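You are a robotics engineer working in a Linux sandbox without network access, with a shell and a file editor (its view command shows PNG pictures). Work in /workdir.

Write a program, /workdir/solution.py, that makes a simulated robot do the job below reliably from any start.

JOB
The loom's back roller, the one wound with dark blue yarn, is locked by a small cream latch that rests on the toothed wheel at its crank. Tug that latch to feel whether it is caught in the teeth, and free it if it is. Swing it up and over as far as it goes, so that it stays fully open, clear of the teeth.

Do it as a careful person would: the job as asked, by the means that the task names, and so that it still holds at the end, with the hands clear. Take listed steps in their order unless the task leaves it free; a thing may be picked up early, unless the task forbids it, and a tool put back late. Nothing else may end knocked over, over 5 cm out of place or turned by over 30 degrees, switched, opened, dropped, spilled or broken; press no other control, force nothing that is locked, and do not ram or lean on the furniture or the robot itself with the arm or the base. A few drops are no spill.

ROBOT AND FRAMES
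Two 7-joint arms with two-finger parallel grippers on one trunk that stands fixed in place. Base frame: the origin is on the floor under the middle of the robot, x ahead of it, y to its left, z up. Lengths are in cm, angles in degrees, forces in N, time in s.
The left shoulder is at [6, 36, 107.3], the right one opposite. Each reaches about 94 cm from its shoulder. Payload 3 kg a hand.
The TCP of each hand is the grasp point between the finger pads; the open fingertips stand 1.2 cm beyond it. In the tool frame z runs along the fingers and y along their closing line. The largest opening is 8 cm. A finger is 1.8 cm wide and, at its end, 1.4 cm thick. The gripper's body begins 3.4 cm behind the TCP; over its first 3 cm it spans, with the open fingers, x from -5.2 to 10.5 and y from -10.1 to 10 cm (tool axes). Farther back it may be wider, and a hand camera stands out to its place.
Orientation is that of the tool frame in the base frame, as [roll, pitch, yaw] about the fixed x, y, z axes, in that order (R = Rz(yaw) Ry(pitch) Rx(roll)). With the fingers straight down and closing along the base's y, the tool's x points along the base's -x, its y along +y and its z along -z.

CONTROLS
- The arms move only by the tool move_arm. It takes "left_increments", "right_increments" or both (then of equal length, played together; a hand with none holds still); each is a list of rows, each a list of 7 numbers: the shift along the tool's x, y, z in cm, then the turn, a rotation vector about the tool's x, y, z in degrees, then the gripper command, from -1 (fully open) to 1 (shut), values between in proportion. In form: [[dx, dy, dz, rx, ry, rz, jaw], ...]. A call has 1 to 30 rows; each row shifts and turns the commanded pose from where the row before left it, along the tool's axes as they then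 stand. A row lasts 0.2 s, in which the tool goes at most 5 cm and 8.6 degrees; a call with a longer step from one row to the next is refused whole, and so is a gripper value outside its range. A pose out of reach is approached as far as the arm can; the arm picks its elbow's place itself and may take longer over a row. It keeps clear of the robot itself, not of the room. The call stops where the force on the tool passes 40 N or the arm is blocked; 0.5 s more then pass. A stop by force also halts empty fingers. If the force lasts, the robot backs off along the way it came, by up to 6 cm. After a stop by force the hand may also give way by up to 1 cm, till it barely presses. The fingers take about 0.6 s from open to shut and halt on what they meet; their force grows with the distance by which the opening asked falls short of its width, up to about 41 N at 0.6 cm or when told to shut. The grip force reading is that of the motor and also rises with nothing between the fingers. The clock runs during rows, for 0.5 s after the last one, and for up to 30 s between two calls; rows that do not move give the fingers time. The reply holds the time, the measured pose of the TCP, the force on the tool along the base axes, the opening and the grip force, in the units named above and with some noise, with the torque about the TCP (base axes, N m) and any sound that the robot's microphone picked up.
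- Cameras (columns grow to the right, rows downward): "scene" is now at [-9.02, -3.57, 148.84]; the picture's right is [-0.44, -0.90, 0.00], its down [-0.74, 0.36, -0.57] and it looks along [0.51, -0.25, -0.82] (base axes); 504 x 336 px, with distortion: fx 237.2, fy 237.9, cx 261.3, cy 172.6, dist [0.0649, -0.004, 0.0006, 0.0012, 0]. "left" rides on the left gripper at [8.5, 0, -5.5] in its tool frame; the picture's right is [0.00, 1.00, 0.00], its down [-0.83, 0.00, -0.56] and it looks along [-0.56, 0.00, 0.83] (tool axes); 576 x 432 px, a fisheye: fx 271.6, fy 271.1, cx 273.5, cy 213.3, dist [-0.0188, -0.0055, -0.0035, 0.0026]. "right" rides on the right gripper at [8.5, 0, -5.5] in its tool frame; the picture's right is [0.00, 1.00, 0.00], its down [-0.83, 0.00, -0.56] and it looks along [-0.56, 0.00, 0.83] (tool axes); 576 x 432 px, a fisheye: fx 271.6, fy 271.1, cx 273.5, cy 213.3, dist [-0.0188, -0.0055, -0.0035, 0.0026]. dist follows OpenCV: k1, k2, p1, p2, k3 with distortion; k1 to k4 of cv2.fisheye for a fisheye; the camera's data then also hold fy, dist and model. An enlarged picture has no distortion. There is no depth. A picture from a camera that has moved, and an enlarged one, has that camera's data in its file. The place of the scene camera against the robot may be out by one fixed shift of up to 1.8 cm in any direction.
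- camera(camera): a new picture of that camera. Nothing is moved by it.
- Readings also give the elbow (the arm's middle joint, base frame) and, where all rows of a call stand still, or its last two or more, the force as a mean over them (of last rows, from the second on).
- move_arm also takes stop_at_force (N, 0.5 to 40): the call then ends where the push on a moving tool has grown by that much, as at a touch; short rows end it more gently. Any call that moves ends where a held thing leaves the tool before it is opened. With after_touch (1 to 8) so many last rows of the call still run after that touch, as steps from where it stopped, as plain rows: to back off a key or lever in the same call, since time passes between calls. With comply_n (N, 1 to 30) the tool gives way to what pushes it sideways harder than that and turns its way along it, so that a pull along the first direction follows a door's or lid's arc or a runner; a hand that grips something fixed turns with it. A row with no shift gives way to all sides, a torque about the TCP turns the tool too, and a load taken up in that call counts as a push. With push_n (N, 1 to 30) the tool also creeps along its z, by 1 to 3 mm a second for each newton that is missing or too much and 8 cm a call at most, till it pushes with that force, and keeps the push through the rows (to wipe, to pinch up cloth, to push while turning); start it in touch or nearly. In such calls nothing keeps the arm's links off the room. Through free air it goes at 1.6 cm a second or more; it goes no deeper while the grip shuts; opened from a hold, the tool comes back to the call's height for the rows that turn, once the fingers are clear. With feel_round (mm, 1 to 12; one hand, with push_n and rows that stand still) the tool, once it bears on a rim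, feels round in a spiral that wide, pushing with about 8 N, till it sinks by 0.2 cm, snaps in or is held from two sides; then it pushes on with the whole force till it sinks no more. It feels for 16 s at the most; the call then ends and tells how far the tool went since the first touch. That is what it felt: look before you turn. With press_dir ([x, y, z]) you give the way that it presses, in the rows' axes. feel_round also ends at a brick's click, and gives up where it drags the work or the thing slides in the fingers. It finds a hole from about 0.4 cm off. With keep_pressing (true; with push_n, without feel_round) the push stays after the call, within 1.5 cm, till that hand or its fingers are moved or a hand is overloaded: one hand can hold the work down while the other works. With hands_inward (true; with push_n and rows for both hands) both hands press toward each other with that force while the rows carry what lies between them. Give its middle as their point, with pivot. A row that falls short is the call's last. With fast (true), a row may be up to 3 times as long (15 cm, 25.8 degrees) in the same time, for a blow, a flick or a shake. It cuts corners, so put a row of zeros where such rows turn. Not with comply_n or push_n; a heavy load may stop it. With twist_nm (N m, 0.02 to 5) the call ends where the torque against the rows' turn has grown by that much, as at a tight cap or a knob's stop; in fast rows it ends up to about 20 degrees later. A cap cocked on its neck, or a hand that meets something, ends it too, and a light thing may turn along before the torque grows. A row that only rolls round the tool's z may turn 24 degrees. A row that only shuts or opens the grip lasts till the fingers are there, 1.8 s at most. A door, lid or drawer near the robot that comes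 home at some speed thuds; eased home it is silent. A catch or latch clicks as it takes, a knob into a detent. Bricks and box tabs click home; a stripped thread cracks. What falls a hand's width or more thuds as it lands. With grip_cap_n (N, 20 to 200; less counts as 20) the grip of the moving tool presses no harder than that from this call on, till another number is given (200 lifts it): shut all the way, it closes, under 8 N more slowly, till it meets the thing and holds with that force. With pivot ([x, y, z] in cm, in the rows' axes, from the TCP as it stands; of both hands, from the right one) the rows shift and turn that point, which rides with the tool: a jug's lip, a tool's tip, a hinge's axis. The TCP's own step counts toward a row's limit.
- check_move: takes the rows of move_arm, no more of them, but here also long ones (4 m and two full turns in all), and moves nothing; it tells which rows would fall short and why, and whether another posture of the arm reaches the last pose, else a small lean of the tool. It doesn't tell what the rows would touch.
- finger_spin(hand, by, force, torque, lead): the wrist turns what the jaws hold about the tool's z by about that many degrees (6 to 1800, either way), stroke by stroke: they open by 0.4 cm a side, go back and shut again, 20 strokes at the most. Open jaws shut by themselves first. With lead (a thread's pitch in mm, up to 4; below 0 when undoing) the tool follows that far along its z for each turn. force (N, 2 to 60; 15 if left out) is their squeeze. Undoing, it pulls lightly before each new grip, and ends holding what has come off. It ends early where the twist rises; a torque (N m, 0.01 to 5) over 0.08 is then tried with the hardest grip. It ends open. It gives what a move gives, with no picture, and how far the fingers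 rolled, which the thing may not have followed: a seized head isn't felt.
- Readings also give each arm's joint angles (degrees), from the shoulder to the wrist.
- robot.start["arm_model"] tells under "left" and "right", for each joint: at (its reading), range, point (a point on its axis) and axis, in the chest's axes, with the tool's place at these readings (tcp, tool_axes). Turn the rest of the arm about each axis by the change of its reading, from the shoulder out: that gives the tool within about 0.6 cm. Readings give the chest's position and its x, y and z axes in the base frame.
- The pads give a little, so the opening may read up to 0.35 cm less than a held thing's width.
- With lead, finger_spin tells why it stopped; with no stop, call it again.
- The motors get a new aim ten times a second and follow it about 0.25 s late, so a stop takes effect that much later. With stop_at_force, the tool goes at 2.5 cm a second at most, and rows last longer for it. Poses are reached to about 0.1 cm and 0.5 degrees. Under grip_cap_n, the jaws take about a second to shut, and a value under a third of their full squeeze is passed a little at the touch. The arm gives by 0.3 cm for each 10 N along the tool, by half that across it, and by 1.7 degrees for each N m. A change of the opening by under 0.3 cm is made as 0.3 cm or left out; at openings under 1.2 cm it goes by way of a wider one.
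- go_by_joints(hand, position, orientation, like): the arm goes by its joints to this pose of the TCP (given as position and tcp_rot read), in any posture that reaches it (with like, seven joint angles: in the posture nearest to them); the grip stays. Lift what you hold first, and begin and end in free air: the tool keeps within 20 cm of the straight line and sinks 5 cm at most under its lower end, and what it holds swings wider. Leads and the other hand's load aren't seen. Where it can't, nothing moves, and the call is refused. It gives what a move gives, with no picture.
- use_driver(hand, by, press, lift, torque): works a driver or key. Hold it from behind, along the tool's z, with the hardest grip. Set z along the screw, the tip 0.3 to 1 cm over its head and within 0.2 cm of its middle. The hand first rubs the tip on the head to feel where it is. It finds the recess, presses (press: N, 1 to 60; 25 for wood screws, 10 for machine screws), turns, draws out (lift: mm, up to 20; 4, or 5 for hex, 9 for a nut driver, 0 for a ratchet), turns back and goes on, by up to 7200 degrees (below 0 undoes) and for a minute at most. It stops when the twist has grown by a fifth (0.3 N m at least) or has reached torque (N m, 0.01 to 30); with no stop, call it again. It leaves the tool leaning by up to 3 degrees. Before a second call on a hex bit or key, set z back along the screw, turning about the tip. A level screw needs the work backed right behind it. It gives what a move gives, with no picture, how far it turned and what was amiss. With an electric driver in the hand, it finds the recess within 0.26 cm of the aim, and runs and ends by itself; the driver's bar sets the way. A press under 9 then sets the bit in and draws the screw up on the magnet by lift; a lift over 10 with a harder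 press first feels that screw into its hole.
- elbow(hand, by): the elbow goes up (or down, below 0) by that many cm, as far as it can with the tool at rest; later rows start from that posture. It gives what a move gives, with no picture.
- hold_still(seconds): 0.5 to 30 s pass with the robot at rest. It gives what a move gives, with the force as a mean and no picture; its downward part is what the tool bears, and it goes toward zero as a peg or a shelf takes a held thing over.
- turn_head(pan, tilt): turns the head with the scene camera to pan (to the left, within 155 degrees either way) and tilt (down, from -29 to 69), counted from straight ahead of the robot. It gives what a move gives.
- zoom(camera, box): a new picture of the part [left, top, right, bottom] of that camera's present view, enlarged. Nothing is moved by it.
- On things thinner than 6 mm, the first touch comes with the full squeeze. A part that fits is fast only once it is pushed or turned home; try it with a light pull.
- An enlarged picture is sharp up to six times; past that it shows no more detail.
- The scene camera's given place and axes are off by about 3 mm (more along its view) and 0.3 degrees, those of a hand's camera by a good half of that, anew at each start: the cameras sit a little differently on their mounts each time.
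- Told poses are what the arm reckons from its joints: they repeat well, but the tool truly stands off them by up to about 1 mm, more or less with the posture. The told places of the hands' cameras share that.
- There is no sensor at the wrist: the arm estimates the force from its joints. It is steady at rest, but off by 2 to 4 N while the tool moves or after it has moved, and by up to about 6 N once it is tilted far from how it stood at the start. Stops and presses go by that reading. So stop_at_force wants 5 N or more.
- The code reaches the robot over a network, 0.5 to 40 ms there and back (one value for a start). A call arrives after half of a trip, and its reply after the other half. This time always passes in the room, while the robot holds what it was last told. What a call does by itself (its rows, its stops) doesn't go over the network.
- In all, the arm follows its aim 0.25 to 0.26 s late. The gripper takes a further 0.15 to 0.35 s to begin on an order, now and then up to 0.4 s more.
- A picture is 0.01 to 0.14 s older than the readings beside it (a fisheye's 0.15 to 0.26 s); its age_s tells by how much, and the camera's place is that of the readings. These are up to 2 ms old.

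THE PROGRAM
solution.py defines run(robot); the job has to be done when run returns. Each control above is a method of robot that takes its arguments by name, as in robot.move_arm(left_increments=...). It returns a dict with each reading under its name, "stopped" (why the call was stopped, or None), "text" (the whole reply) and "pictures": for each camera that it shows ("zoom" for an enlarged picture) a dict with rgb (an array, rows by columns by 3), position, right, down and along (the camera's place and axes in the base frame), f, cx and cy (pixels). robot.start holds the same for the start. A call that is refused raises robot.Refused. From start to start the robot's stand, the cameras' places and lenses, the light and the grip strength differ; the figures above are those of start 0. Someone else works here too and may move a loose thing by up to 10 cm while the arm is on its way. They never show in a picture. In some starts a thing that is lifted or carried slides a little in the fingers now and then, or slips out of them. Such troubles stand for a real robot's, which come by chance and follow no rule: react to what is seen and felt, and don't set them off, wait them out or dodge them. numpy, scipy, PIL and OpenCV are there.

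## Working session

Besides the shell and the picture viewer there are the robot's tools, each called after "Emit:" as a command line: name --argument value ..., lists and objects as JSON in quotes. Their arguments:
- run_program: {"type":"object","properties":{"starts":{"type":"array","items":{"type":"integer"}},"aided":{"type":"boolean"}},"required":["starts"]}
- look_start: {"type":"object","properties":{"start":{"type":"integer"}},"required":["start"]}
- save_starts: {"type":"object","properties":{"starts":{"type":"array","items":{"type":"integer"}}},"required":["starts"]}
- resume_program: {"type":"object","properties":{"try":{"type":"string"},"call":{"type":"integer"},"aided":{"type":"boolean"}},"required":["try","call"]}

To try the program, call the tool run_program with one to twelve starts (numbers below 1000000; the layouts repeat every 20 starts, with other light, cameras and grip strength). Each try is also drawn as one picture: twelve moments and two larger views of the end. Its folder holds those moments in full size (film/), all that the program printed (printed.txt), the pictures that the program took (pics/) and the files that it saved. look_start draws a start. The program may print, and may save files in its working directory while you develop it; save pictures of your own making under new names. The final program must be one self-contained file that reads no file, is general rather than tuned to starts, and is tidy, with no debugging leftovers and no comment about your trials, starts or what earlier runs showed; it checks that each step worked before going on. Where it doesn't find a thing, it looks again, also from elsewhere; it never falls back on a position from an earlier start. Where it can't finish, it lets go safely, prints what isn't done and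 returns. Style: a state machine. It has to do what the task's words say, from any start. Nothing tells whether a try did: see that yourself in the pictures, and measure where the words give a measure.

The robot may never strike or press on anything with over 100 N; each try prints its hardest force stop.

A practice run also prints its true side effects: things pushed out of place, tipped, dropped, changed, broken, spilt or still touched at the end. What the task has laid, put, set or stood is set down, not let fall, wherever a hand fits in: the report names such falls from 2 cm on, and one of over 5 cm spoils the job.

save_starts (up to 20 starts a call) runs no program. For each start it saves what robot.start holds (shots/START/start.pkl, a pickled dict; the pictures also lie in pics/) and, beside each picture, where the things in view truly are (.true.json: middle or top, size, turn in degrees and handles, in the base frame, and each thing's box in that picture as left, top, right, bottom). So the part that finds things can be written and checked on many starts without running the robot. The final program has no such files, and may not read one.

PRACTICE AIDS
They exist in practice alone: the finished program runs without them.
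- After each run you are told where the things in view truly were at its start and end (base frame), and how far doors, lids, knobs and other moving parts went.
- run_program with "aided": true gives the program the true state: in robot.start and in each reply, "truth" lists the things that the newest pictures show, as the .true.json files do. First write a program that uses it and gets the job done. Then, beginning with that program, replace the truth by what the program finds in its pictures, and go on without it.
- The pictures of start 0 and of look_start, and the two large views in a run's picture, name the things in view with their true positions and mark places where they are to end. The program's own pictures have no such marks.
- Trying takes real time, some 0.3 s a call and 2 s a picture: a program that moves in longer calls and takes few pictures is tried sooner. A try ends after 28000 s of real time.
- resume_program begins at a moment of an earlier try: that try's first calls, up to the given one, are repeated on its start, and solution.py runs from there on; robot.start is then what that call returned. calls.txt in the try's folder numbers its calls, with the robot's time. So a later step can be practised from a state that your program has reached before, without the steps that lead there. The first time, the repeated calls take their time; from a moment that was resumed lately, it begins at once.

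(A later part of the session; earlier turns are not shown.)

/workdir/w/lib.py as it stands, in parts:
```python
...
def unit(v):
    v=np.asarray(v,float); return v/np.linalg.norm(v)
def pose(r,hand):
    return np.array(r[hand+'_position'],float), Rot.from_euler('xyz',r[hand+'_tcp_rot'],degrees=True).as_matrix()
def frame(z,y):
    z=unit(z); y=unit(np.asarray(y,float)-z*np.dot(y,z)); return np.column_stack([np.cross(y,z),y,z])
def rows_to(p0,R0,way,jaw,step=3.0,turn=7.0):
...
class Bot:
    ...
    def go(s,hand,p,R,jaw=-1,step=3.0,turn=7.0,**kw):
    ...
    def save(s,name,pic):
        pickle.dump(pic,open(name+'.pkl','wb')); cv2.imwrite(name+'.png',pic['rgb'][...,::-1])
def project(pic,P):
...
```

View /workdir/w/a.png

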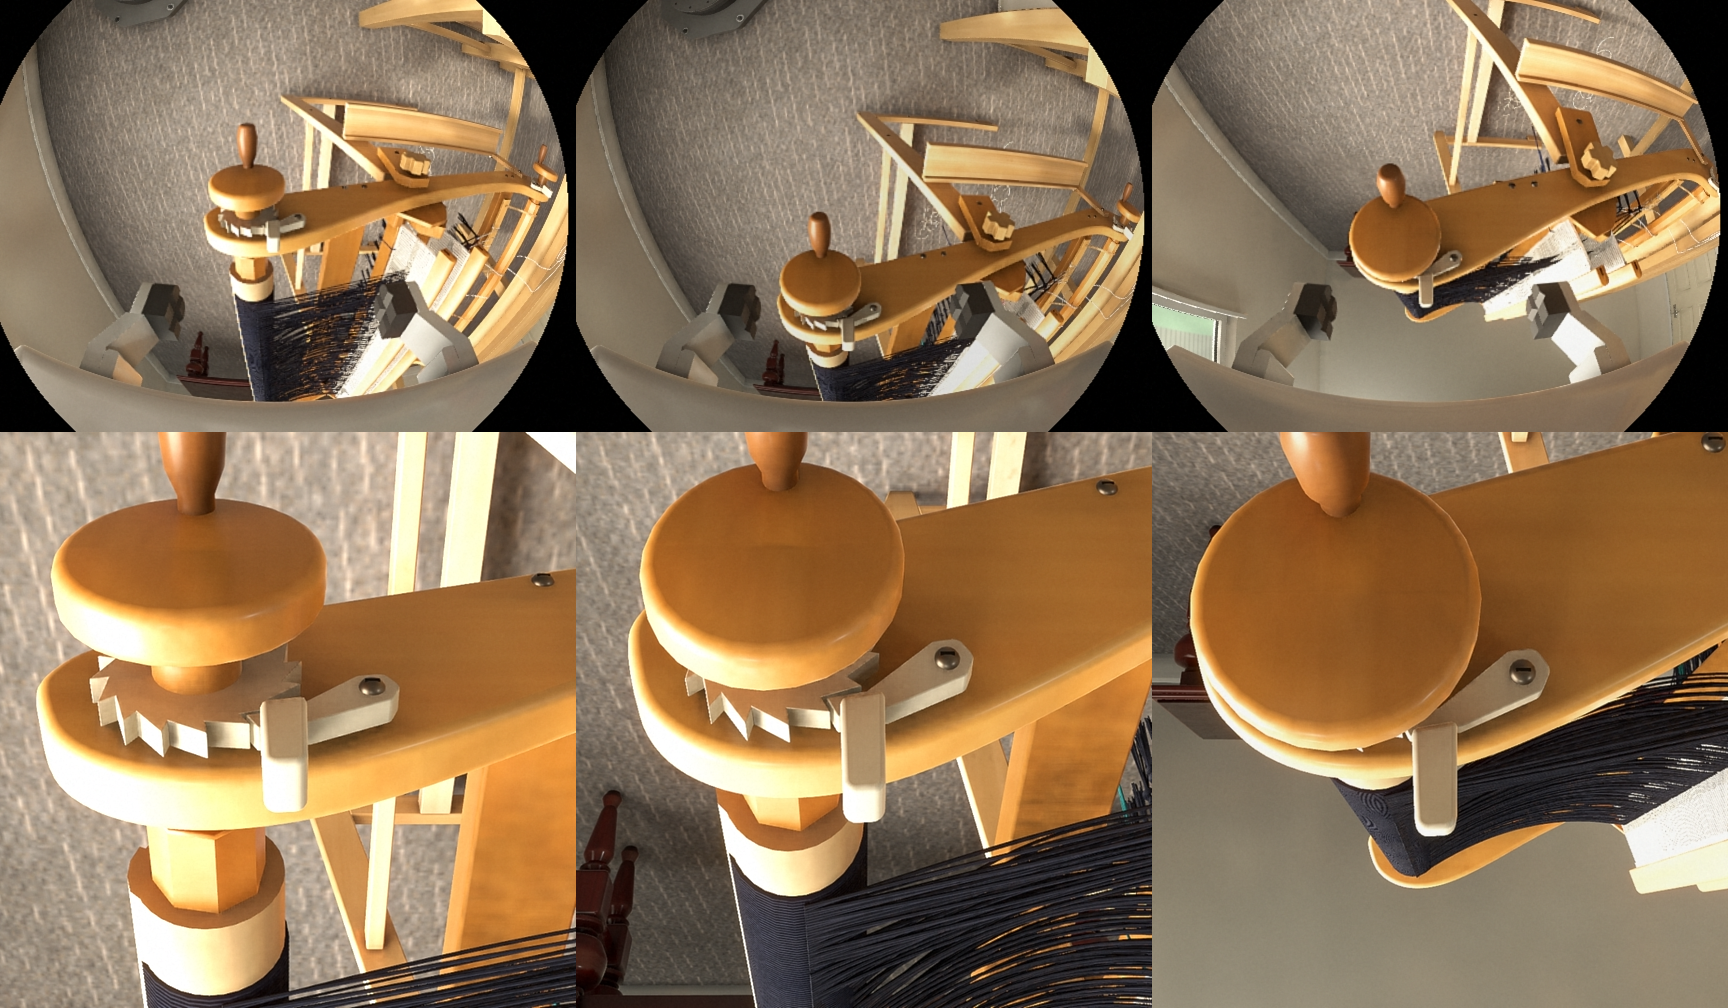

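View /workdir/runs/002_start0/film.png

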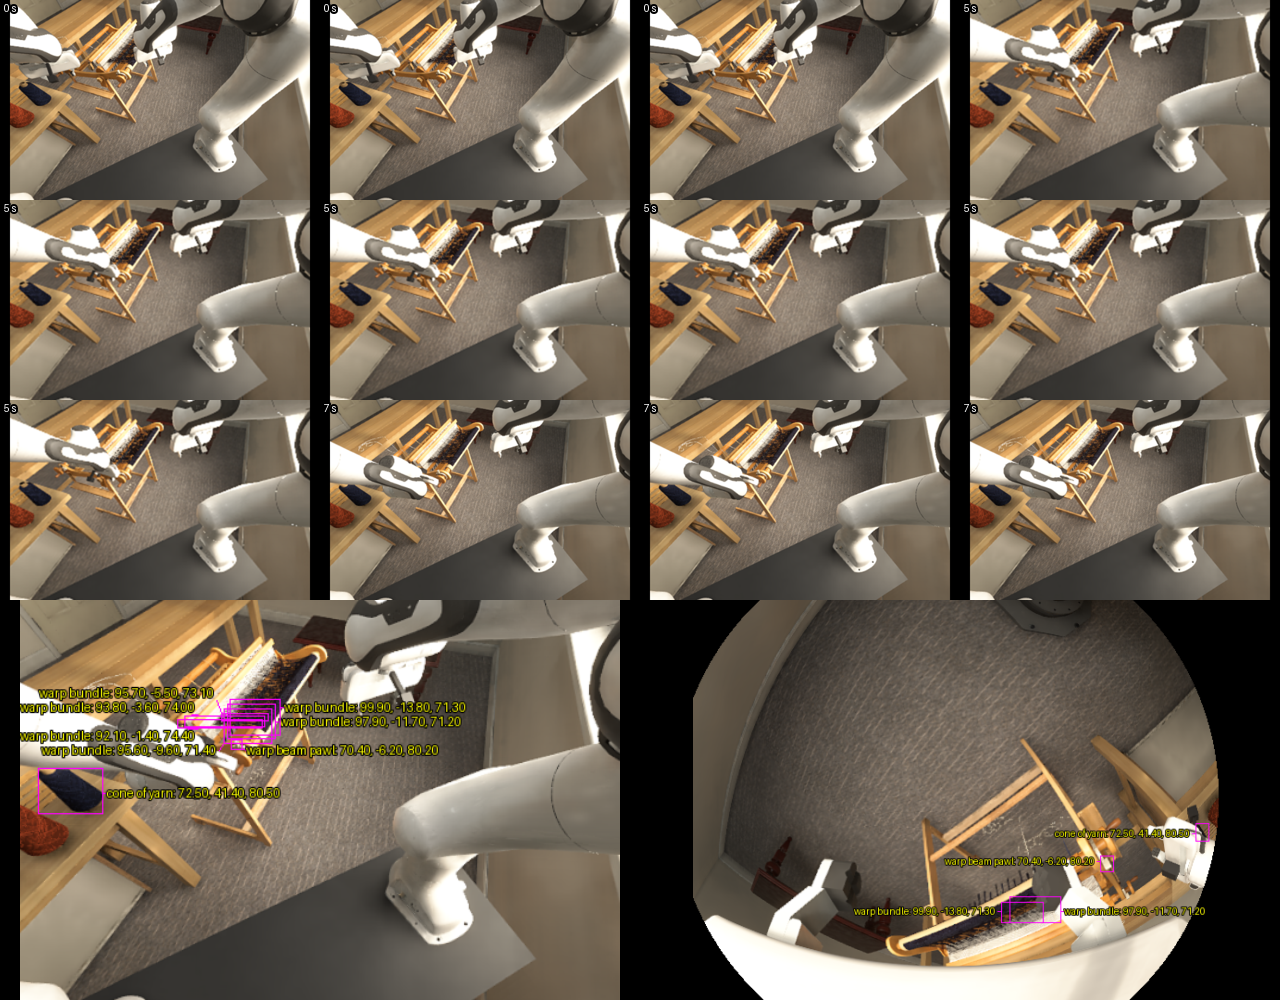

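```bash
cd /workdir; cat > w/tri.py <<'EOF'
import sys; sys.path.insert(0,'/workdir/w')
from lib import *
from scipy.optimize import least_squares
piv=np.array([71.8,-5.1,78.3]); a=unit([-1,1,0]); Z=np.array([0,0,1.]); u=np.cross(Z,a)
L=np.array([u,a,Z])
P=[pickle.load(open(f'runs/002_start0/v{i}z.pkl','rb')) for i in range(3)]
def tri(name,pts):
    pts=[(p[0]-576*i,p[1]-432) if p else None for i,p in enumerate(pts)]
    f=lambda X: np.concatenate([project(P[i],X)[0]-p for i,p in enumerate(pts) if p])
    s=least_squares(f,piv); print(name,np.round(L@(s.x-piv),2),np.round(s.fun,1))
tri('screw',[(372,685),(947,657),(1522,671)])
tri('tab bottom outer L',[(261,701),(840,698),(1412,727)])
tri('tab bottom outer R',[(305,699),(884,696),(1456,725)])
tri('tab top outer mid',[(285,786),(864,797),(1435,825)])
tri('screw2',[(542,579),(1107,487),(1713,442)])
tri('handle base',[(195,505),(780,480),(1338,500)])
tri('disc face centre',[(190,555),(772,560),(1337,605)])
EOF
python3 w/tri.py; python3 -c "
import cv2,numpy as np
ims=[cv2.resize(cv2.imread(f'runs/002_start0/v{i}z.png')[180:430,200:450],None,fx=2.4,fy=2.4,interpolation=cv2.INTER_CUBIC) for i in range(3)]
cv2.imwrite('w/a.png',np.hstack(ims))"
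```

```text
screw [-0.15  0.43  0.24] [-1.   0.6 -1.1 -0.9  2.2  0.5]
tab bottom outer L [2.72 1.1  1.88] [-1.5  0.9 -0.7 -1.7  2.1  0.9]
tab bottom outer R [1.63 1.12 1.83] [-0.4  1.1 -1.5 -1.9  2.   1.1]
tab top outer mid [2.13 0.35 4.07] [-0.9 -1.1 -1.4  1.9  2.4 -1.1]
screw2 [-6.52 -0.62 -7.44] [-0.3  0.5 -1.3 -0.6  1.4  0.4]
handle base [ 4.49  4.06 -2.94] [-0.6  1.  -2.  -2.2  2.3  1. ]
disc face centre [ 4.43  3.89 -0.28] [-0.9  2.6  0.2 -4.9  0.7  2.4]
```

View /workdir/w/a.png

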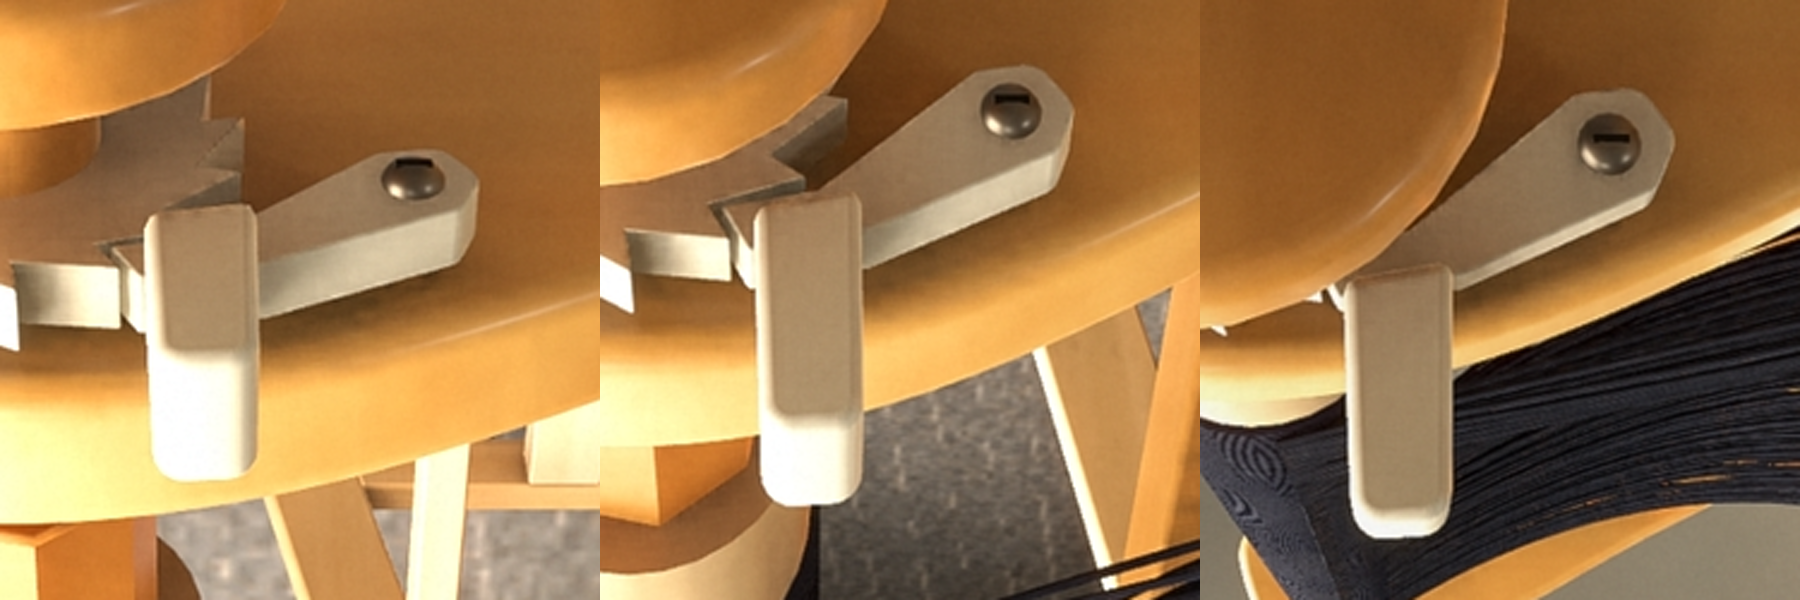

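```bash
cd /workdir; cat > w/rect.py <<'EOF'
import sys; sys.path.insert(0,'/workdir/w')
from lib import *
def rect(pic,piv,aa,ur=(-9,11),zr=(-7,8),s=40,grid=True,a=unit([-1,1,0])):
    Z=np.array([0,0,1.]); u=np.cross(Z,a)
    U,V=np.meshgrid(np.arange(ur[0],ur[1],1/s),np.arange(zr[1],zr[0],-1/s))
    X=piv+U[...,None]*u+V[...,None]*Z+aa*a
    px=project(pic,X.reshape(-1,3)).reshape(*U.shape,2).astype(np.float32)
    im=cv2.remap(np.ascontiguousarray(pic['rgb'][...,::-1]),px[...,0],px[...,1],cv2.INTER_CUBIC)
    if grid:
        for x in range(ur[0],ur[1]):
            for z in range(zr[0],zr[1]):
                cv2.circle(im,(int((x-ur[0])*s),int((zr[1]-z)*s)),2 if x*z else 3,(255,0,0) if x*z else (0,0,255),-1)
    return im
if __name__=='__main__':
    piv=np.array([71.8,-5.135,78.3])
    P=[pickle.load(open(f'runs/002_start0/v{i}z.pkl','rb')) for i in range(3)]
    cv2.imwrite('w/a.png',np.vstack([np.hstack([rect(P[1],piv,aa),rect(P[2],piv,aa)]) for aa in (-0.6,3.9)]))
EOF
python3 w/rect.py
```

```text
(no output)
```

View /workdir/w/a.png

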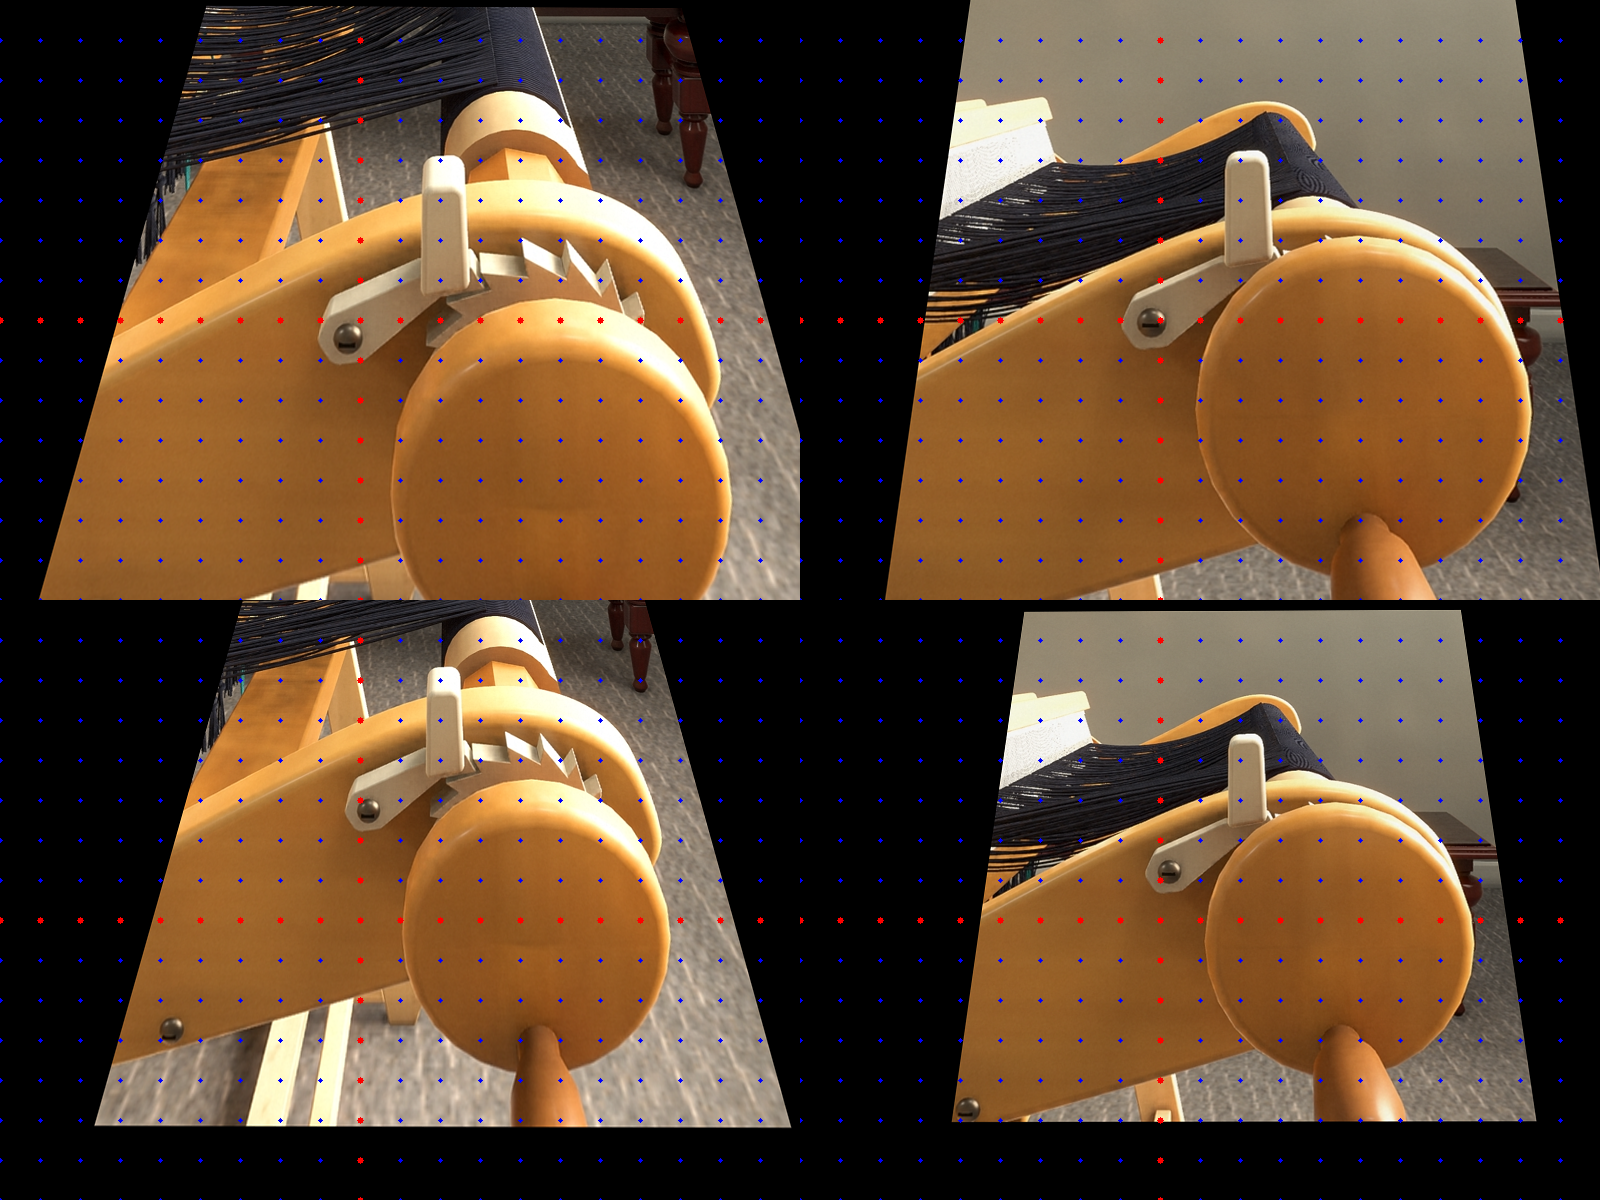

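```bash
cd /workdir; cat > w/e2.py <<'EOF'
def run(robot):
    b=Bot(robot)
    t=[x for x in robot.start['truth'] if 'pawl' in x['name']][0]
    piv=np.array(t['pivot']); a=unit(t['axis']); Z=np.array([0,0,1.]); u=np.cross(Z,a); L=np.array([u,a,Z])
    H='left'
    def shot(name,hand):
        c=piv+Z*2
        pic=robot.camera(camera=hand)['pictures'][hand]; b.save(name,pic)
        px=project(pic,c)[0]; d=np.linalg.norm(c-pic['position']); h=pic['f']*7/d
        r=robot.zoom(camera=hand,box=[int(px[0]-h),int(px[1]-h),int(px[0]+h),int(px[1]+h)])
        b.save(name+'z',r['pictures']['zoom']); return r
    p,R=pose(b.r,'right'); b.go('right',p+[-10,-15,8],R)
    g=piv+2.25*u+0.5*a+4.1*Z
    R=frame(-Z,a)
    b.go(H,g+8*Z,R,jaw=0.3); shot('a',H)
    b.go(H,g+2*Z,R,jaw=0.3); shot('b',H)
    b.go(H,g,R,jaw=0.3,step=0.5,stop_at_force=8); shot('c',H)
    b.r=robot.move_arm(left_increments=[[0,0,0,0,0,0,1]]*3,grip_cap_n=25); print(b.r['text'])
    shot('d',H)
    p0,R0=pose(b.r,H); F0=np.array(b.r[H+'_force'])
    pc=p0; 
    for k in range(1,14):
        Q=Rot.from_rotvec(a*np.radians(1.5*k)).as_matrix()
        pn=piv+Q@(p0-piv)
        rows=rows_to(pc,R0,[(pn,R0)],1)+[[0,0,0,0,0,0,1]]*2; pc=pn
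        b.r=robot.move_arm(left_increments=rows)
        F=np.array(b.r[H+'_force'])-F0
        tt=[x for x in b.r.get('truth',[]) if 'pawl' in x['name']]
        print(k*1.5,'pos',np.round(L@(pose(b.r,H)[0]-piv),2),'cmd',np.round(L@(pn-piv),2),'F',np.round(L@F,1),b.r[H+'_grip_width'],b.r['stopped'],[x['now'] for x in tt],[l for l in b.r['text'].split('\n') if 'sound' in l or 'hear' in l])
        if np.linalg.norm(F)>16: break
    r=shot('e',H); print(r['truth'])
EOF
cat w/lib.py w/e2.py > solution.py
```

```text
(no output)
```

Emit:
run_program --starts '[0,1,2]' --aided true

```text
start 0: the program crashed; ended at 7 s after 10 calls; force stops 0; side effects: none; picture: runs/003_start0/film.png
truly, at the start (base frame, cm): warp beam pawl middle [70.4, -6.2, 80.2], turned to -0.0 degrees (shut 0.0, open 100.0); cone of yarn middle [72.5, 41.4, 80.5], turned -65.0 degrees; cone of yarn middle [61.9, 50.6, 80.5], turned -65.0 degrees
truly, at the end (base frame, cm): warp beam pawl middle [70.4, -6.2, 80.2], turned to -0.0 degrees (shut 0.0, open 100.0); warp bundle middle [92.1, -1.4, 74.4]; warp bundle middle [93.8, -3.6, 74.0]; warp bundle middle [95.7, -5.5, 73.1]; warp bundle middle [95.6, -9.6, 71.4]; marker thread middle [89.4, -0.8, 62.5]; warp bundle middle [97.9, -11.7, 71.2]; warp bundle middle [99.9, -13.8, 71.3]; warp bundle middle [102.0, -16.0, 71.4]; warp beam crank middle [93.0, -32.9, 77.5], turned to -0.0 degrees (shut 0.0, open 360.0); warp bundle middle [104.5, -17.8, 70.6]; warp bundle middle [106.4, -20.2, 71.1]; rear heddle middle [108.4, -18.9, 75.3], turned 135.0 degrees; warp bundle middle [108.6, -22.3, 70.9]; front heddle middle [112.7, -14.6, 75.1], turned 135.0 degrees
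truly, parts that move: warp beam pawl turns from 0 (shut) to 100 (open) degrees: -0 at the start, -0 to -0 on the way, -0 at the end; warp beam crank turns from 0 (shut) to 360 (open) degrees: -0 at the start, -0 to -0 on the way, -0 at the end
right at [ 41.52 -40.84 104.25] err 0.09 0.17 F [1.0, 0.0, -0.7] J [-1.3, -32.4, -6.3, 154.4, -3.8, 57.9, -4.7] w 7.99
left at [69.87 -6.3  90.41] err 0.04 0.3 F [-1.7, 0.5, -0.2] J [31.6, 51.1, 3.2, 65.3, -2.9, 63.8, 80.0] w 2.83
left at [69.82 -6.38 84.45] err 0.07 0.25 F [-0.1, 1.4, 0.3] J [31.7, 55.7, 2.9, 66.0, -3.0, 58.2, 79.9] w 2.83
left at [69.85 -6.38 82.37] err 0.05 0.37 F [0.5, 1.9, 1.6] J [31.5, 57.9, 3.1, 65.4, -2.7, 56.7, 79.6] w 2.83
Traceback (most recent call last):
  File "solution.py", line 68, in run
    b.go(H,g,R,jaw=0.3,step=0.5,stop_at_force=8); shot('c',H)
                                                  ~~~~^^^^^^^
  File "solution.py", line 61, in shot
    r=robot.zoom(camera=hand,box=[int(px[0]-h),int(px[1]-h),int(px[0]+h),int(px[1]+h)])
Refused: 455 is not a number from 0 to 432

start 1: the program crashed; ended at 7 s after 10 calls; force stops 0; side effects: none; picture: runs/003_start1/film.png
truly, at the start (base frame, cm): warp beam pawl middle [63.3, 0.9, 80.2], turned to -0.0 degrees (shut 0.0, open 100.0); warp beam crank middle [85.9, -25.8, 77.5], turned to -0.0 degrees (shut 0.0, open 360.0); cone of yarn middle [65.4, 48.4, 80.5], turned -65.0 degrees; cone of yarn middle [54.8, 57.6, 80.5], turned -65.0 degrees; warp bundle middle [88.6, -2.5, 71.4]; warp bundle middle [90.8, -4.6, 71.2]; warp bundle middle [86.7, 3.5, 74.0]; warp bundle middle [85.0, 5.7, 74.4]; warp bundle middle [92.9, -6.7, 71.3]
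truly, at the end (base frame, cm): warp beam pawl middle [63.3, 0.9, 80.2], turned to -0.0 degrees (shut 0.0, open 100.0); warp bundle middle [85.0, 5.7, 74.4]; warp bundle middle [86.7, 3.5, 74.0]; warp bundle middle [88.6, 1.6, 73.1]; warp bundle middle [88.6, -2.5, 71.4]; marker thread middle [82.3, 6.3, 62.5]; warp bundle middle [90.8, -4.6, 71.2]; warp bundle middle [92.9, -6.7, 71.3]; warp bundle middle [94.9, -9.0, 71.4]; warp beam crank middle [85.9, -25.8, 77.5], turned to -0.0 degrees (shut 0.0, open 360.0); warp bundle middle [97.4, -10.8, 70.6]; warp bundle middle [99.4, -13.1, 71.1]; rear heddle middle [101.3, -11.8, 75.3], turned 135.0 degrees; warp bundle middle [101.5, -15.2, 70.9]; front heddle middle [105.6, -7.5, 75.1], turned 135.0 degrees
truly, parts that move: warp beam pawl turns from 0 (shut) to 100 (open) degrees: -0 at the start, -0 to -0 on the way, -0 at the end; warp beam crank turns from 0 (shut) to 360 (open) degrees: -0 at the start, -0 to -0 on the way, -0 at the end
right at [ 52.95 -38.34 108.3 ] err 0.07 0.14 F [0.0, -0.3, -1.9] J [0.3, -13.9, -3.0, 132.2, -0.8, 61.6, -2.4] w 8.0
left at [62.74  0.69 90.37] err 0.04 0.25 F [-0.3, 0.4, 0.3] J [24.8, 32.0, 8.1, 98.9, -5.8, 49.7, 80.6] w 2.77
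left at [62.71  0.53 84.41] err 0.14 0.17 F [0.6, 0.9, 0.3] J [25.5, 37.7, 7.3, 99.1, -6.7, 43.6, 81.0] w 2.77
left at [62.77  0.68 82.45] err 0.05 0.44 F [-0.2, 0.0, 1.0] J [25.3, 39.7, 7.2, 99.2, -6.5, 41.4, 80.6] w 2.77
Traceback (most recent call last):
  File "solution.py", line 68, in run
    b.go(H,g,R,jaw=0.3,step=0.5,stop_at_force=8); shot('c',H)
                                                  ~~~~^^^^^^^
  File "solution.py", line 61, in shot
    r=robot.zoom(camera=hand,box=[int(px[0]-h),int(px[1]-h),int(px[0]+h),int(px[1]+h)])
Refused: 452 is not a number from 0 to 432

start 2: the program crashed; ended at 7 s after 10 calls; force stops 0; side effects: none; picture: runs/003_start2/film.png
truly, at the start (base frame, cm): warp beam pawl middle [66.8, -2.6, 80.2], turned to -0.0 degrees (shut 0.0, open 100.0); cone of yarn middle [68.9, 44.9, 80.5], turned -65.0 degrees; warp bundle middle [88.6, 2.1, 74.4]; cone of yarn middle [58.3, 54.1, 80.5], turned -65.0 degrees; warp bundle middle [90.2, 0.0, 74.0]; warp beam crank middle [89.4, -29.3, 77.5], turned to -0.0 degrees (shut 0.0, open 360.0)
truly, at the end (base frame, cm): warp beam pawl middle [66.8, -2.6, 80.2], turned to -0.0 degrees (shut 0.0, open 100.0); warp bundle middle [88.6, 2.1, 74.4]; warp bundle middle [90.2, 0.0, 74.0]; warp bundle middle [92.2, -1.9, 73.1]; warp bundle middle [92.1, -6.0, 71.4]; marker thread middle [85.9, 2.7, 62.5]; warp bundle middle [94.3, -8.2, 71.2]; warp bundle middle [96.4, -10.3, 71.3]; warp bundle middle [98.5, -12.5, 71.4]; warp beam crank middle [89.4, -29.3, 77.5], turned to -0.0 degrees (shut 0.0, open 360.0); warp bundle middle [100.9, -14.3, 70.6]; warp bundle middle [102.9, -16.6, 71.1]; rear heddle middle [104.9, -15.3, 75.3], turned 135.0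 degrees; warp bundle middle [105.0, -18.7, 70.9]; front heddle middle [109.2, -11.1, 75.1], turned 135.0 degrees
truly, parts that move: warp beam pawl turns from 0 (shut) to 100 (open) degrees: -0 at the start, -0 to -0 on the way, -0 at the end; warp beam crank turns from 0 (shut) to 360 (open) degrees: -0 at the start, -0 to -0 on the way, -0 at the end
right at [ 41.02 -40.93 106.28] err 0.04 0.17 F [1.2, 0.8, -1.0] J [-1.5, -34.8, -6.1, 153.0, -3.9, 61.7, -4.8] w 8.0
left at [66.3  -2.86 90.45] err 0.08 0.14 F [-1.7, 2.1, 0.4] J [29.9, 40.1, 3.7, 84.6, -2.9, 55.3, 79.4] w 2.81
left at [66.35 -2.84 84.38] err 0.02 0.14 F [-0.1, 2.0, -1.0] J [30.2, 45.5, 3.3, 84.8, -3.1, 49.6, 79.5] w 2.81
left at [66.35 -2.78 82.38] err 0.06 0.14 F [1.2, 1.2, -0.3] J [30.2, 47.4, 3.1, 84.6, -3.1, 48.0, 79.5] w 2.81
Traceback (most recent call last):
  File "solution.py", line 68, in run
    b.go(H,g,R,jaw=0.3,step=0.5,stop_at_force=8); shot('c',H)
                                                  ~~~~^^^^^^^
  File "solution.py", line 61, in shot
    r=robot.zoom(camera=hand,box=[int(px[0]-h),int(px[1]-h),int(px[0]+h),int(px[1]+h)])
Refused: 454 is not a number from 0 to 432
```

```bash
cd /workdir; python3 - <<'EOF'
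s=open('w/e2.py').read()
s=s.replace("box=[int(px[0]-h),int(px[1]-h),int(px[0]+h),int(px[1]+h)]","box=[max(0,int(px[0]-h)),max(0,int(px[1]-h)),min(576,int(px[0]+h)),min(432,int(px[1]+h))]").replace("pic['f']*7/d","pic['f']*5/d")
open('w/e2.py','w').write(s)
EOF
cat w/lib.py w/e2.py > solution.py
```

```text
(no output)
```

Emit:
run_program --starts '[0,1]' --aided true

```text
start 0: the program ran to its end; ended at 24 s after 28 calls; force stops 0; side effects: warp pawl is still touched; warp pawl does not stay where it was left; picture: runs/004_start0/film.png
truly, at the start (base frame, cm): warp beam pawl middle [70.4, -6.2, 80.2], turned to -0.0 degrees (shut 0.0, open 100.0); cone of yarn middle [72.5, 41.4, 80.5], turned -65.0 degrees; cone of yarn middle [61.9, 50.6, 80.5], turned -65.0 degrees
truly, at the end (base frame, cm): warp beam pawl middle [70.9, -5.7, 80.7], turned to 19.2 degrees (shut 0.0, open 100.0); warp bundle middle [92.1, -1.4, 74.4]; warp bundle middle [93.8, -3.6, 74.0]; warp bundle middle [95.7, -5.5, 73.1]; warp bundle middle [95.6, -9.6, 71.4]; marker thread middle [89.4, -0.8, 62.5]; warp bundle middle [97.9, -11.7, 71.2]; warp bundle middle [99.9, -13.8, 71.3]; warp bundle middle [102.0, -16.0, 71.4]; warp beam crank middle [93.0, -32.9, 77.5], turned to -0.0 degrees (shut 0.0, open 360.0); warp bundle middle [104.5, -17.8, 70.6]; warp bundle middle [106.4, -20.2, 71.1]; rear heddle middle [108.4, -18.9, 75.3], turned 135.0 degrees; warp bundle middle [108.6, -22.3, 70.9]; front heddle middle [112.7, -14.6, 75.1], turned 135.0 degrees
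truly, parts that move: warp beam pawl turns from 0 (shut) to 100 (open) degrees: -0 at the start, -0 to 19.2 on the way, 19.2 at the end; warp beam crank turns from 0 (shut) to 360 (open) degrees: -0 at the start, -0 to -0 on the way, -0 at the end
, -5.7, 80.7], 'handles': [[70.6, -5.6, 82.1]], 'moves': 'turns', 'axis': [-0.71, 0.71, 0.0], 'pivot': [71.8, -5.1, 78.3], 'now': 19.2, 'shut_open': [0.0, 100.0]}, {'name': 'warp bundle', 'centre': [92.1, -1.4, 74.4], 'corners': [[76.5, -15.8, 80.0], [77.2, -16.5, 80.0], [107.5, 12.5, 67.0], [107.5, 12.5, 67.0]], 'top_z': 80.0}, {'name': 'warp bundle', 'centre': [93.8, -3.6, 74.0], 'corners': [[78.5, -17.8, 80.0], [79.2, -18.5, 80.0], [108.8, 10.3, 66.9], [108.6, 10.3, 66.4]], 'top_z': 80.0}, {'name': 'warp bundle', 'centre': [95.7, -5.5, 73.1], 'corners': [[80.5, -19.8, 80.0], [81.2, -20.5, 80.0], [110.3, 8.6, 64.5], [110.3, 8.6, 64.5]], 'top_z': 80.0}, {'name': 'warp bundle', 'centre': [95.6, -9.6, 71.4], 'corners': [[82.6, -21.9, 80.0], [83.3, -22.6, 80.0], [102.4, -3.5, 73.7], [101.3, -3.0, 56.8]], 'top_z': 80.0}, {'name': 'marker thread', 'centre': [89.4, -0.8, 62.5], 'corners': [[89.4, -0.8, 68.9], [89.5, -0.7, 71.3], [89.5, -0.7, 71.3], [89.4, -0.8, 58.5]], 'top_z': 71.8}, {'name': 'warp bundle', 'centre': [97.9, -11.7, 71.2], 'corners': [[84.7, -24.1, 80.0], [85.4, -24.8, 80.0], [104.6, -5.7, 73.5], [103.8, -5.3, 56.0]], 'top_z': 80.0}, {'name': 'warp bundle', 'centre': [99.9, -13.8, 71.3], 'corners': [[86.9, -26.2, 80.0], [87.6, -26.9, 80.0], [106.6, -7.8, 73.5], [105.6, -7.3, 56.6]], 'top_z': 80.0}, {'name': 'warp bundle', 'centre': [102.0, -16.0, 71.4], 'corners': [[89.0, -28.3, 80.0], [89.7, -29.0, 80.0], [108.8, -10.0, 74.2], [107.7, -9.7, 60.7]], 'top_z': 80.0}, {'name': 'warp beam crank', 'centre': [93.0, -32.9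, 77.5], 'handles': [[64.0, -3.9, 75.1]], 'moves': 'turns', 'axis': [0.71, -0.71, 0.0], 'pivot': [93.7, -33.6, 77.5], 'now': -0.0, 'shut_open': [0.0, 360.0]}, {'name': 'warp bundle', 'centre': [104.5, -17.8, 70.6], 'corners': [[91.1, -30.5, 80.0], [91.9, -31.2, 80.0], [110.9, -12.1, 74.2], [109.8, -11.6, 54.5]], 'top_z': 80.0}, {'name': 'warp bundle', 'centre': [106.4, -20.2, 71.1], 'corners': [[93.3, -32.6, 80.0], [94.0, -33.3, 80.0], [113.0, -14.2, 73.5], [112.0, -14.0, 55.9]], 'top_z': 80.0}, {'name': 'rear heddle', 'centre': [108.4, -18.9, 75.3], 'size': [64.5, 1.4, 12.2], 'yaw': 135.0, 'tilt': 18, 'foot_top_z': [69.3, 81.3]}, {'name': 'warp bundle', 'centre': [108.6, -22.3, 70.9], 'corners': [[95.4, -34.7, 80.0], [96.1, -35.5, 80.0], [115.2, -16.4, 74.2], [114.0, -16.2, 70.5]], 'top_z': 80.0}, {'name': 'front heddle', 'centre': [112.7, -14.6, 75.1], 'size': [64.5, 1.4, 12.2], 'yaw': 135.0, 'tilt': 18, 'foot_top_z': [69.1, 81.1]}]

start 1: the program ran to its end; ended at 24 s after 28 calls; force stops 0; side effects: warp pawl is still touched; picture: runs/004_start1/film.png
truly, at the start (base frame, cm): warp beam pawl middle [63.3, 0.9, 80.2], turned to -0.0 degrees (shut 0.0, open 100.0); warp beam crank middle [85.9, -25.8, 77.5], turned to -0.0 degrees (shut 0.0, open 360.0); cone of yarn middle [65.4, 48.4, 80.5], turned -65.0 degrees; cone of yarn middle [54.8, 57.6, 80.5], turned -65.0 degrees; warp bundle middle [88.6, -2.5, 71.4]; warp bundle middle [90.8, -4.6, 71.2]; warp bundle middle [86.7, 3.5, 74.0]; warp bundle middle [85.0, 5.7, 74.4]; warp bundle middle [92.9, -6.7, 71.3]
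truly, at the end (base frame, cm): warp beam pawl middle [63.8, 1.5, 80.7], turned to 20.9 degrees (shut 0.0, open 100.0); warp bundle middle [85.0, 5.7, 74.4]; warp bundle middle [86.7, 3.5, 74.0]; warp bundle middle [88.6, 1.6, 73.1]; warp bundle middle [88.6, -2.5, 71.4]; marker thread middle [82.3, 6.3, 62.5]; warp bundle middle [90.8, -4.6, 71.2]; warp bundle middle [92.9, -6.7, 71.3]; warp bundle middle [94.9, -9.0, 71.4]; warp beam crank middle [85.9, -25.8, 77.5], turned to -0.0 degrees (shut 0.0, open 360.0); warp bundle middle [97.4, -10.8, 70.6]; warp bundle middle [99.4, -13.1, 71.1]; rear heddle middle [101.3, -11.8, 75.3], turned 135.0 degrees; warp bundle middle [101.5, -15.2, 70.9]; front heddle middle [105.6, -7.5, 75.1], turned 135.0 degrees
truly, parts that move: warp beam pawl turns from 0 (shut) to 100 (open) degrees: -0 at the start, -0 to 20.9 on the way, 20.9 at the end; warp beam crank turns from 0 (shut) to 360 (open) degrees: -0 at the start, -0 to -0 on the way, -0 at the end
': 'warp beam pawl', 'centre': [63.8, 1.5, 80.7], 'handles': [[63.7, 1.6, 82.1]], 'moves': 'turns', 'axis': [-0.71, 0.71, 0.0], 'pivot': [64.7, 1.9, 78.3], 'now': 20.9, 'shut_open': [0.0, 100.0]}, {'name': 'warp bundle', 'centre': [85.0, 5.7, 74.4], 'corners': [[69.4, -8.8, 80.0], [70.1, -9.5, 80.0], [100.4, 19.6, 67.0], [100.4, 19.6, 67.0]], 'top_z': 80.0}, {'name': 'warp bundle', 'centre': [86.7, 3.5, 74.0], 'corners': [[71.4, -10.7, 80.0], [72.1, -11.5, 80.0], [101.7, 17.4, 66.9], [101.5, 17.4, 66.4]], 'top_z': 80.0}, {'name': 'warp bundle', 'centre': [88.6, 1.6, 73.1], 'corners': [[73.4, -12.7, 80.0], [74.1, -13.4, 80.0], [103.2, 15.7, 64.5], [103.2, 15.7, 64.5]], 'top_z': 80.0}, {'name': 'warp bundle', 'centre': [88.6, -2.5, 71.4], 'corners': [[75.5, -14.9, 80.0],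 [76.2, -15.6, 80.0], [95.3, 3.6, 73.7], [94.3, 4.1, 56.8]], 'top_z': 80.0}, {'name': 'marker thread', 'centre': [82.3, 6.3, 62.5], 'corners': [[82.3, 6.2, 68.9], [82.5, 6.4, 71.3], [82.5, 6.4, 71.3], [82.3, 6.3, 58.5]], 'top_z': 71.8}, {'name': 'warp bundle', 'centre': [90.8, -4.6, 71.2], 'corners': [[77.7, -17.0, 80.0], [78.4, -17.7, 80.0], [97.5, 1.4, 73.5], [96.7, 1.8, 56.0]], 'top_z': 80.0}, {'name': 'warp bundle', 'centre': [92.9, -6.7, 71.3], 'corners': [[79.8, -19.1, 80.0], [80.5, -19.8, 80.0], [99.6, -0.8, 73.5], [98.6, -0.2, 56.6]], 'top_z': 80.0}, {'name': 'warp bundle', 'centre': [94.9, -9.0, 71.4], 'corners': [[81.9, -21.3, 80.0], [82.6, -22.0, 80.0], [101.7, -2.9, 74.2], [100.6, -2.7, 60.7]], 'top_z': 80.0}, {'name': 'warp beam crank', 'centre': [85.9, -25.8, 77.5], 'handles': [[56.9, 3.2, 75.1]], 'moves': 'turns', 'axis': [0.71, -0.71, 0.0], 'pivot': [86.6, -26.5, 77.5], 'now': -0.0, 'shut_open': [0.0, 360.0]}, {'name': 'warp bundle', 'centre': [97.4, -10.8, 70.6], 'corners': [[84.1, -23.4, 80.0], [84.8, -24.1, 80.0], [103.8, -5.1, 74.2], [102.7, -4.6, 54.5]], 'top_z': 80.0}, {'name': 'warp bundle', 'centre': [99.4, -13.1, 71.1], 'corners': [[86.2, -25.5, 80.0], [86.9, -26.2, 80.0], [106.0, -7.2, 73.5], [105.0, -6.9, 55.9]], 'top_z': 80.0}, {'name': 'rear heddle', 'centre': [101.3, -11.8, 75.3], 'size': [64.5, 1.4, 12.2], 'yaw': 135.0, 'tilt': 18, 'foot_top_z': [69.3, 81.3]}, {'name': 'warp bundle', 'centre': [101.5, -15.2, 70.9], 'corners': [[88.3, -27.7, 80.0], [89.1, -28.4, 80.0], [108.1, -9.3, 74.2], [107.0, -9.1, 70.5]], 'top_z': 80.0}, {'name': 'front heddle', 'centre': [105.6, -7.5, 75.1], 'size': [64.5, 1.4, 12.2], 'yaw': 135.0, 'tilt': 18, 'foot_top_z': [69.1, 81.1]}]
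```

```bash
cd /workdir; for s in 0 1; do cut -c1-200 runs/004_start$s/printed.txt | grep -v -e '^right_' -e chest; done; cd runs/004_start0;  python3 -c "
import cv2,numpy as np
a=np.hstack([cv2.resize(cv2.imread(f'{i}z.png'),(400,400)) for i in 'abde'])
cv2.imwrite('/workdir/w/a.png',a)"
```

```text
right at [ 41.52 -40.84 104.25] err 0.09 0.17 F [1.0, 0.0, -0.7] J [-1.3, -32.4, -6.3, 154.4, -3.8, 57.9, -4.7] w 7.99
left at [69.87 -6.3  90.41] err 0.04 0.3 F [-1.7, 0.5, -0.2] J [31.6, 51.1, 3.2, 65.3, -2.9, 63.8, 80.0] w 2.83
left at [69.86 -6.41 84.49] err 0.12 0.25 F [-0.2, 1.4, 0.4] J [31.7, 55.8, 2.9, 65.8, -3.0, 58.3, 79.9] w 2.83
left at [69.79 -6.35 82.32] err 0.1 0.37 F [0.3, 2.3, 1.1] J [31.5, 57.8, 3.1, 65.6, -2.7, 56.6, 79.6] w 2.83
clock: 9.3
left_position: [69.84, -6.42, 82.35]
left_tcp_rot: [-179.9, -0.3, -135.1]
left_force: [4.4, -0.2, 1.7]
left_mean force: [2.34, 1.13, 1.07]
left_wrist_torque: [-0.13, 0.07, -0.03]
left_grip_width: 1.51
left_grasp_force: 24.1
left_joint angles: [31.6, 58.0, 3.1, 65.1, -2.7, 57.0, 79.6]
left_elbow: [32.3, 19.3, 117.09]
left joints allow a turn about the tool's z of: [310.0, -50.0]
head pan, tilt: [-25.8, 55.3]
1.5 pos [2.3  0.45 4.06] cmd [2.21 0.45 4.11] F [ 2.6  2.1 -0.5] 1.51 None [0.5] []
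3.0 pos [2.25 0.42 4.09] cmd [2.1  0.45 4.17] F [ 4.   1.3 -0.8] 1.51 None [1.3] []
4.5 pos [2.11 0.44 4.16] cmd [1.99 0.45 4.22] F [ 3.7  0.2 -2.3] 1.51 None [3.4] []
6.0 pos [2.05 0.44 4.19] cmd [1.88 0.45 4.27] F [ 4.3  2.1 -1.4] 1.51 None [4.1] []
7.5 pos [1.87 0.43 4.29] cmd [1.77 0.45 4.32] F [ 4.9  2.1 -1. ] 1.51 None [6.5] []
9.0 pos [1.75 0.47 4.33] cmd [1.66 0.45 4.36] F [ 4.8  2.4 -1.4] 1.51 None [7.9] []
10.5 pos [1.65 0.46 4.39] cmd [1.54 0.45 4.4 ] F [ 5.   2.3 -1.6] 1.51 None [9.8] []
12.0 pos [1.53 0.42 4.41] cmd [1.43 0.45 4.44] F [ 4.7  2.1 -1.9] 1.51 None [11.3] []
13.5 pos [1.41 0.43 4.47] cmd [1.31 0.45 4.48] F [ 4.7  2.4 -2.7] 1.51 None [12.8] []
15.0 pos [1.29 0.45 4.5 ] cmd [1.19 0.45 4.51] F [ 5.   2.1 -3.2] 1.51 None [14.6] []
16.5 pos [1.17 0.43 4.51] cmd [1.07 0.45 4.54] F [ 5.3  2.2 -3.5] 1.51 None [16.0] []
18.0 pos [1.   0.45 4.57] cmd [0.95 0.45 4.57] F [ 3.7 -0.2 -3.7] 1.51 None [18.2] []
19.5 pos [0.94 0.45 4.6 ] cmd [0.83 0.45 4.59] F [ 4.   1.7 -3.7] 1.51 None [19.2] []
[{'name': 'warp beam pawl', 'centre': [70.9, -5.7, 80.7], 'handles': [[70.6, -5.6, 82.1]], 'moves': 'turns', 'axis': [-0.71, 0.71, 0.0], 'pivot': [71.8, -5.1, 78.3], 'now': 19.2, 'shut_open': [0.0, 10
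right at [ 52.95 -38.34 108.3 ] err 0.07 0.14 F [0.0, -0.3, -1.9] J [0.3, -13.9, -3.0, 132.2, -0.8, 61.6, -2.4] w 8.0
left at [62.74  0.69 90.37] err 0.04 0.25 F [-0.3, 0.4, 0.3] J [24.8, 32.0, 8.1, 98.9, -5.8, 49.7, 80.6] w 2.77
left at [62.73  0.58 84.41] err 0.09 0.17 F [0.4, 0.8, 0.2] J [25.4, 37.7, 7.3, 99.1, -6.7, 43.6, 81.0] w 2.77
left at [62.75  0.65 82.42] err 0.02 0.44 F [-0.1, -0.1, 0.8] J [25.3, 39.7, 7.2, 99.2, -6.5, 41.3, 80.7] w 2.77
clock: 8.6
left_position: [62.75, 0.65, 82.42]
left_tcp_rot: [-179.7, -0.3, -135.1]
left_force: [0.3, -0.8, 0.5]
left_mean force: [0.23, -0.53, 0.45]
left_wrist_torque: [0.16, -0.25, -0.02]
left_grip_width: 1.48
left_grasp_force: 23.6
left_joint angles: [25.3, 39.7, 7.2, 99.2, -6.5, 41.3, 80.7]
left_elbow: [29.5, 23.71, 126.42]
left joints allow a turn about the tool's z of: [320.0, -70.0]
head pan, tilt: [-5.6, 53.0]
1.5 pos [2.18 0.49 4.2 ] cmd [2.15 0.49 4.18] F [ 2.1  1.  -0.1] 1.48 None [1.5] []
3.0 pos [2.04 0.5  4.26] cmd [2.04 0.49 4.23] F [ 1.5  1.1 -0.5] 1.48 None [3.3] []
4.5 pos [1.96 0.5  4.3 ] cmd [1.93 0.49 4.28] F [ 1.4  1.1 -0.2] 1.48 None [4.9] []
6.0 pos [1.9  0.5  4.33] cmd [1.82 0.49 4.33] F [ 2.1  1.9 -0.1] 1.48 None [5.7] []
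7.5 pos [1.72 0.49 4.46] cmd [1.71 0.49 4.38] F [ 1.3 -0.9 -0.9] 1.48 None [8.3] []
9.0 pos [1.65 0.49 4.48] cmd [1.59 0.49 4.42] F [2.  1.4 0.1] 1.48 None [9.2] []
10.5 pos [1.52 0.49 4.52] cmd [1.47 0.49 4.46] F [ 2.6 -0.6  0.2] 1.48 None [11.1] []
12.0 pos [1.41 0.49 4.56] cmd [1.36 0.49 4.5 ] F [ 2.5  1.3 -0.4] 1.48 None [12.7] []
13.5 pos [1.28 0.47 4.61] cmd [1.24 0.49 4.53] F [ 2.2 -1.1 -0.4] 1.48 None [14.4] []
15.0 pos [1.15 0.49 4.65] cmd [1.12 0.49 4.57] F [ 2.5 -1.6 -0.4] 1.48 None [16.2] []
16.5 pos [1.02 0.49 4.69] cmd [1.   0.49 4.59] F [ 2.3 -0.9 -0.5] 1.48 None [17.9] []
18.0 pos [0.9  0.5  4.75] cmd [0.88 0.49 4.62] F [ 1.7 -0.3 -0.3] 1.48 None [19.5] []
19.5 pos [0.79 0.49 4.77] cmd [0.76 0.49 4.64] F [ 1.6 -0.1  0.9] 1.48 None [20.9] []
[{'name': 'warp beam pawl', 'centre': [63.8, 1.5, 80.7], 'handles': [[63.7, 1.6, 82.1]], 'moves': 'turns', 'axis': [-0.71, 0.71, 0.0], 'pivot': [64.7, 1.9, 78.3], 'now': 20.9, 'shut_open': [0.0, 100.0
```

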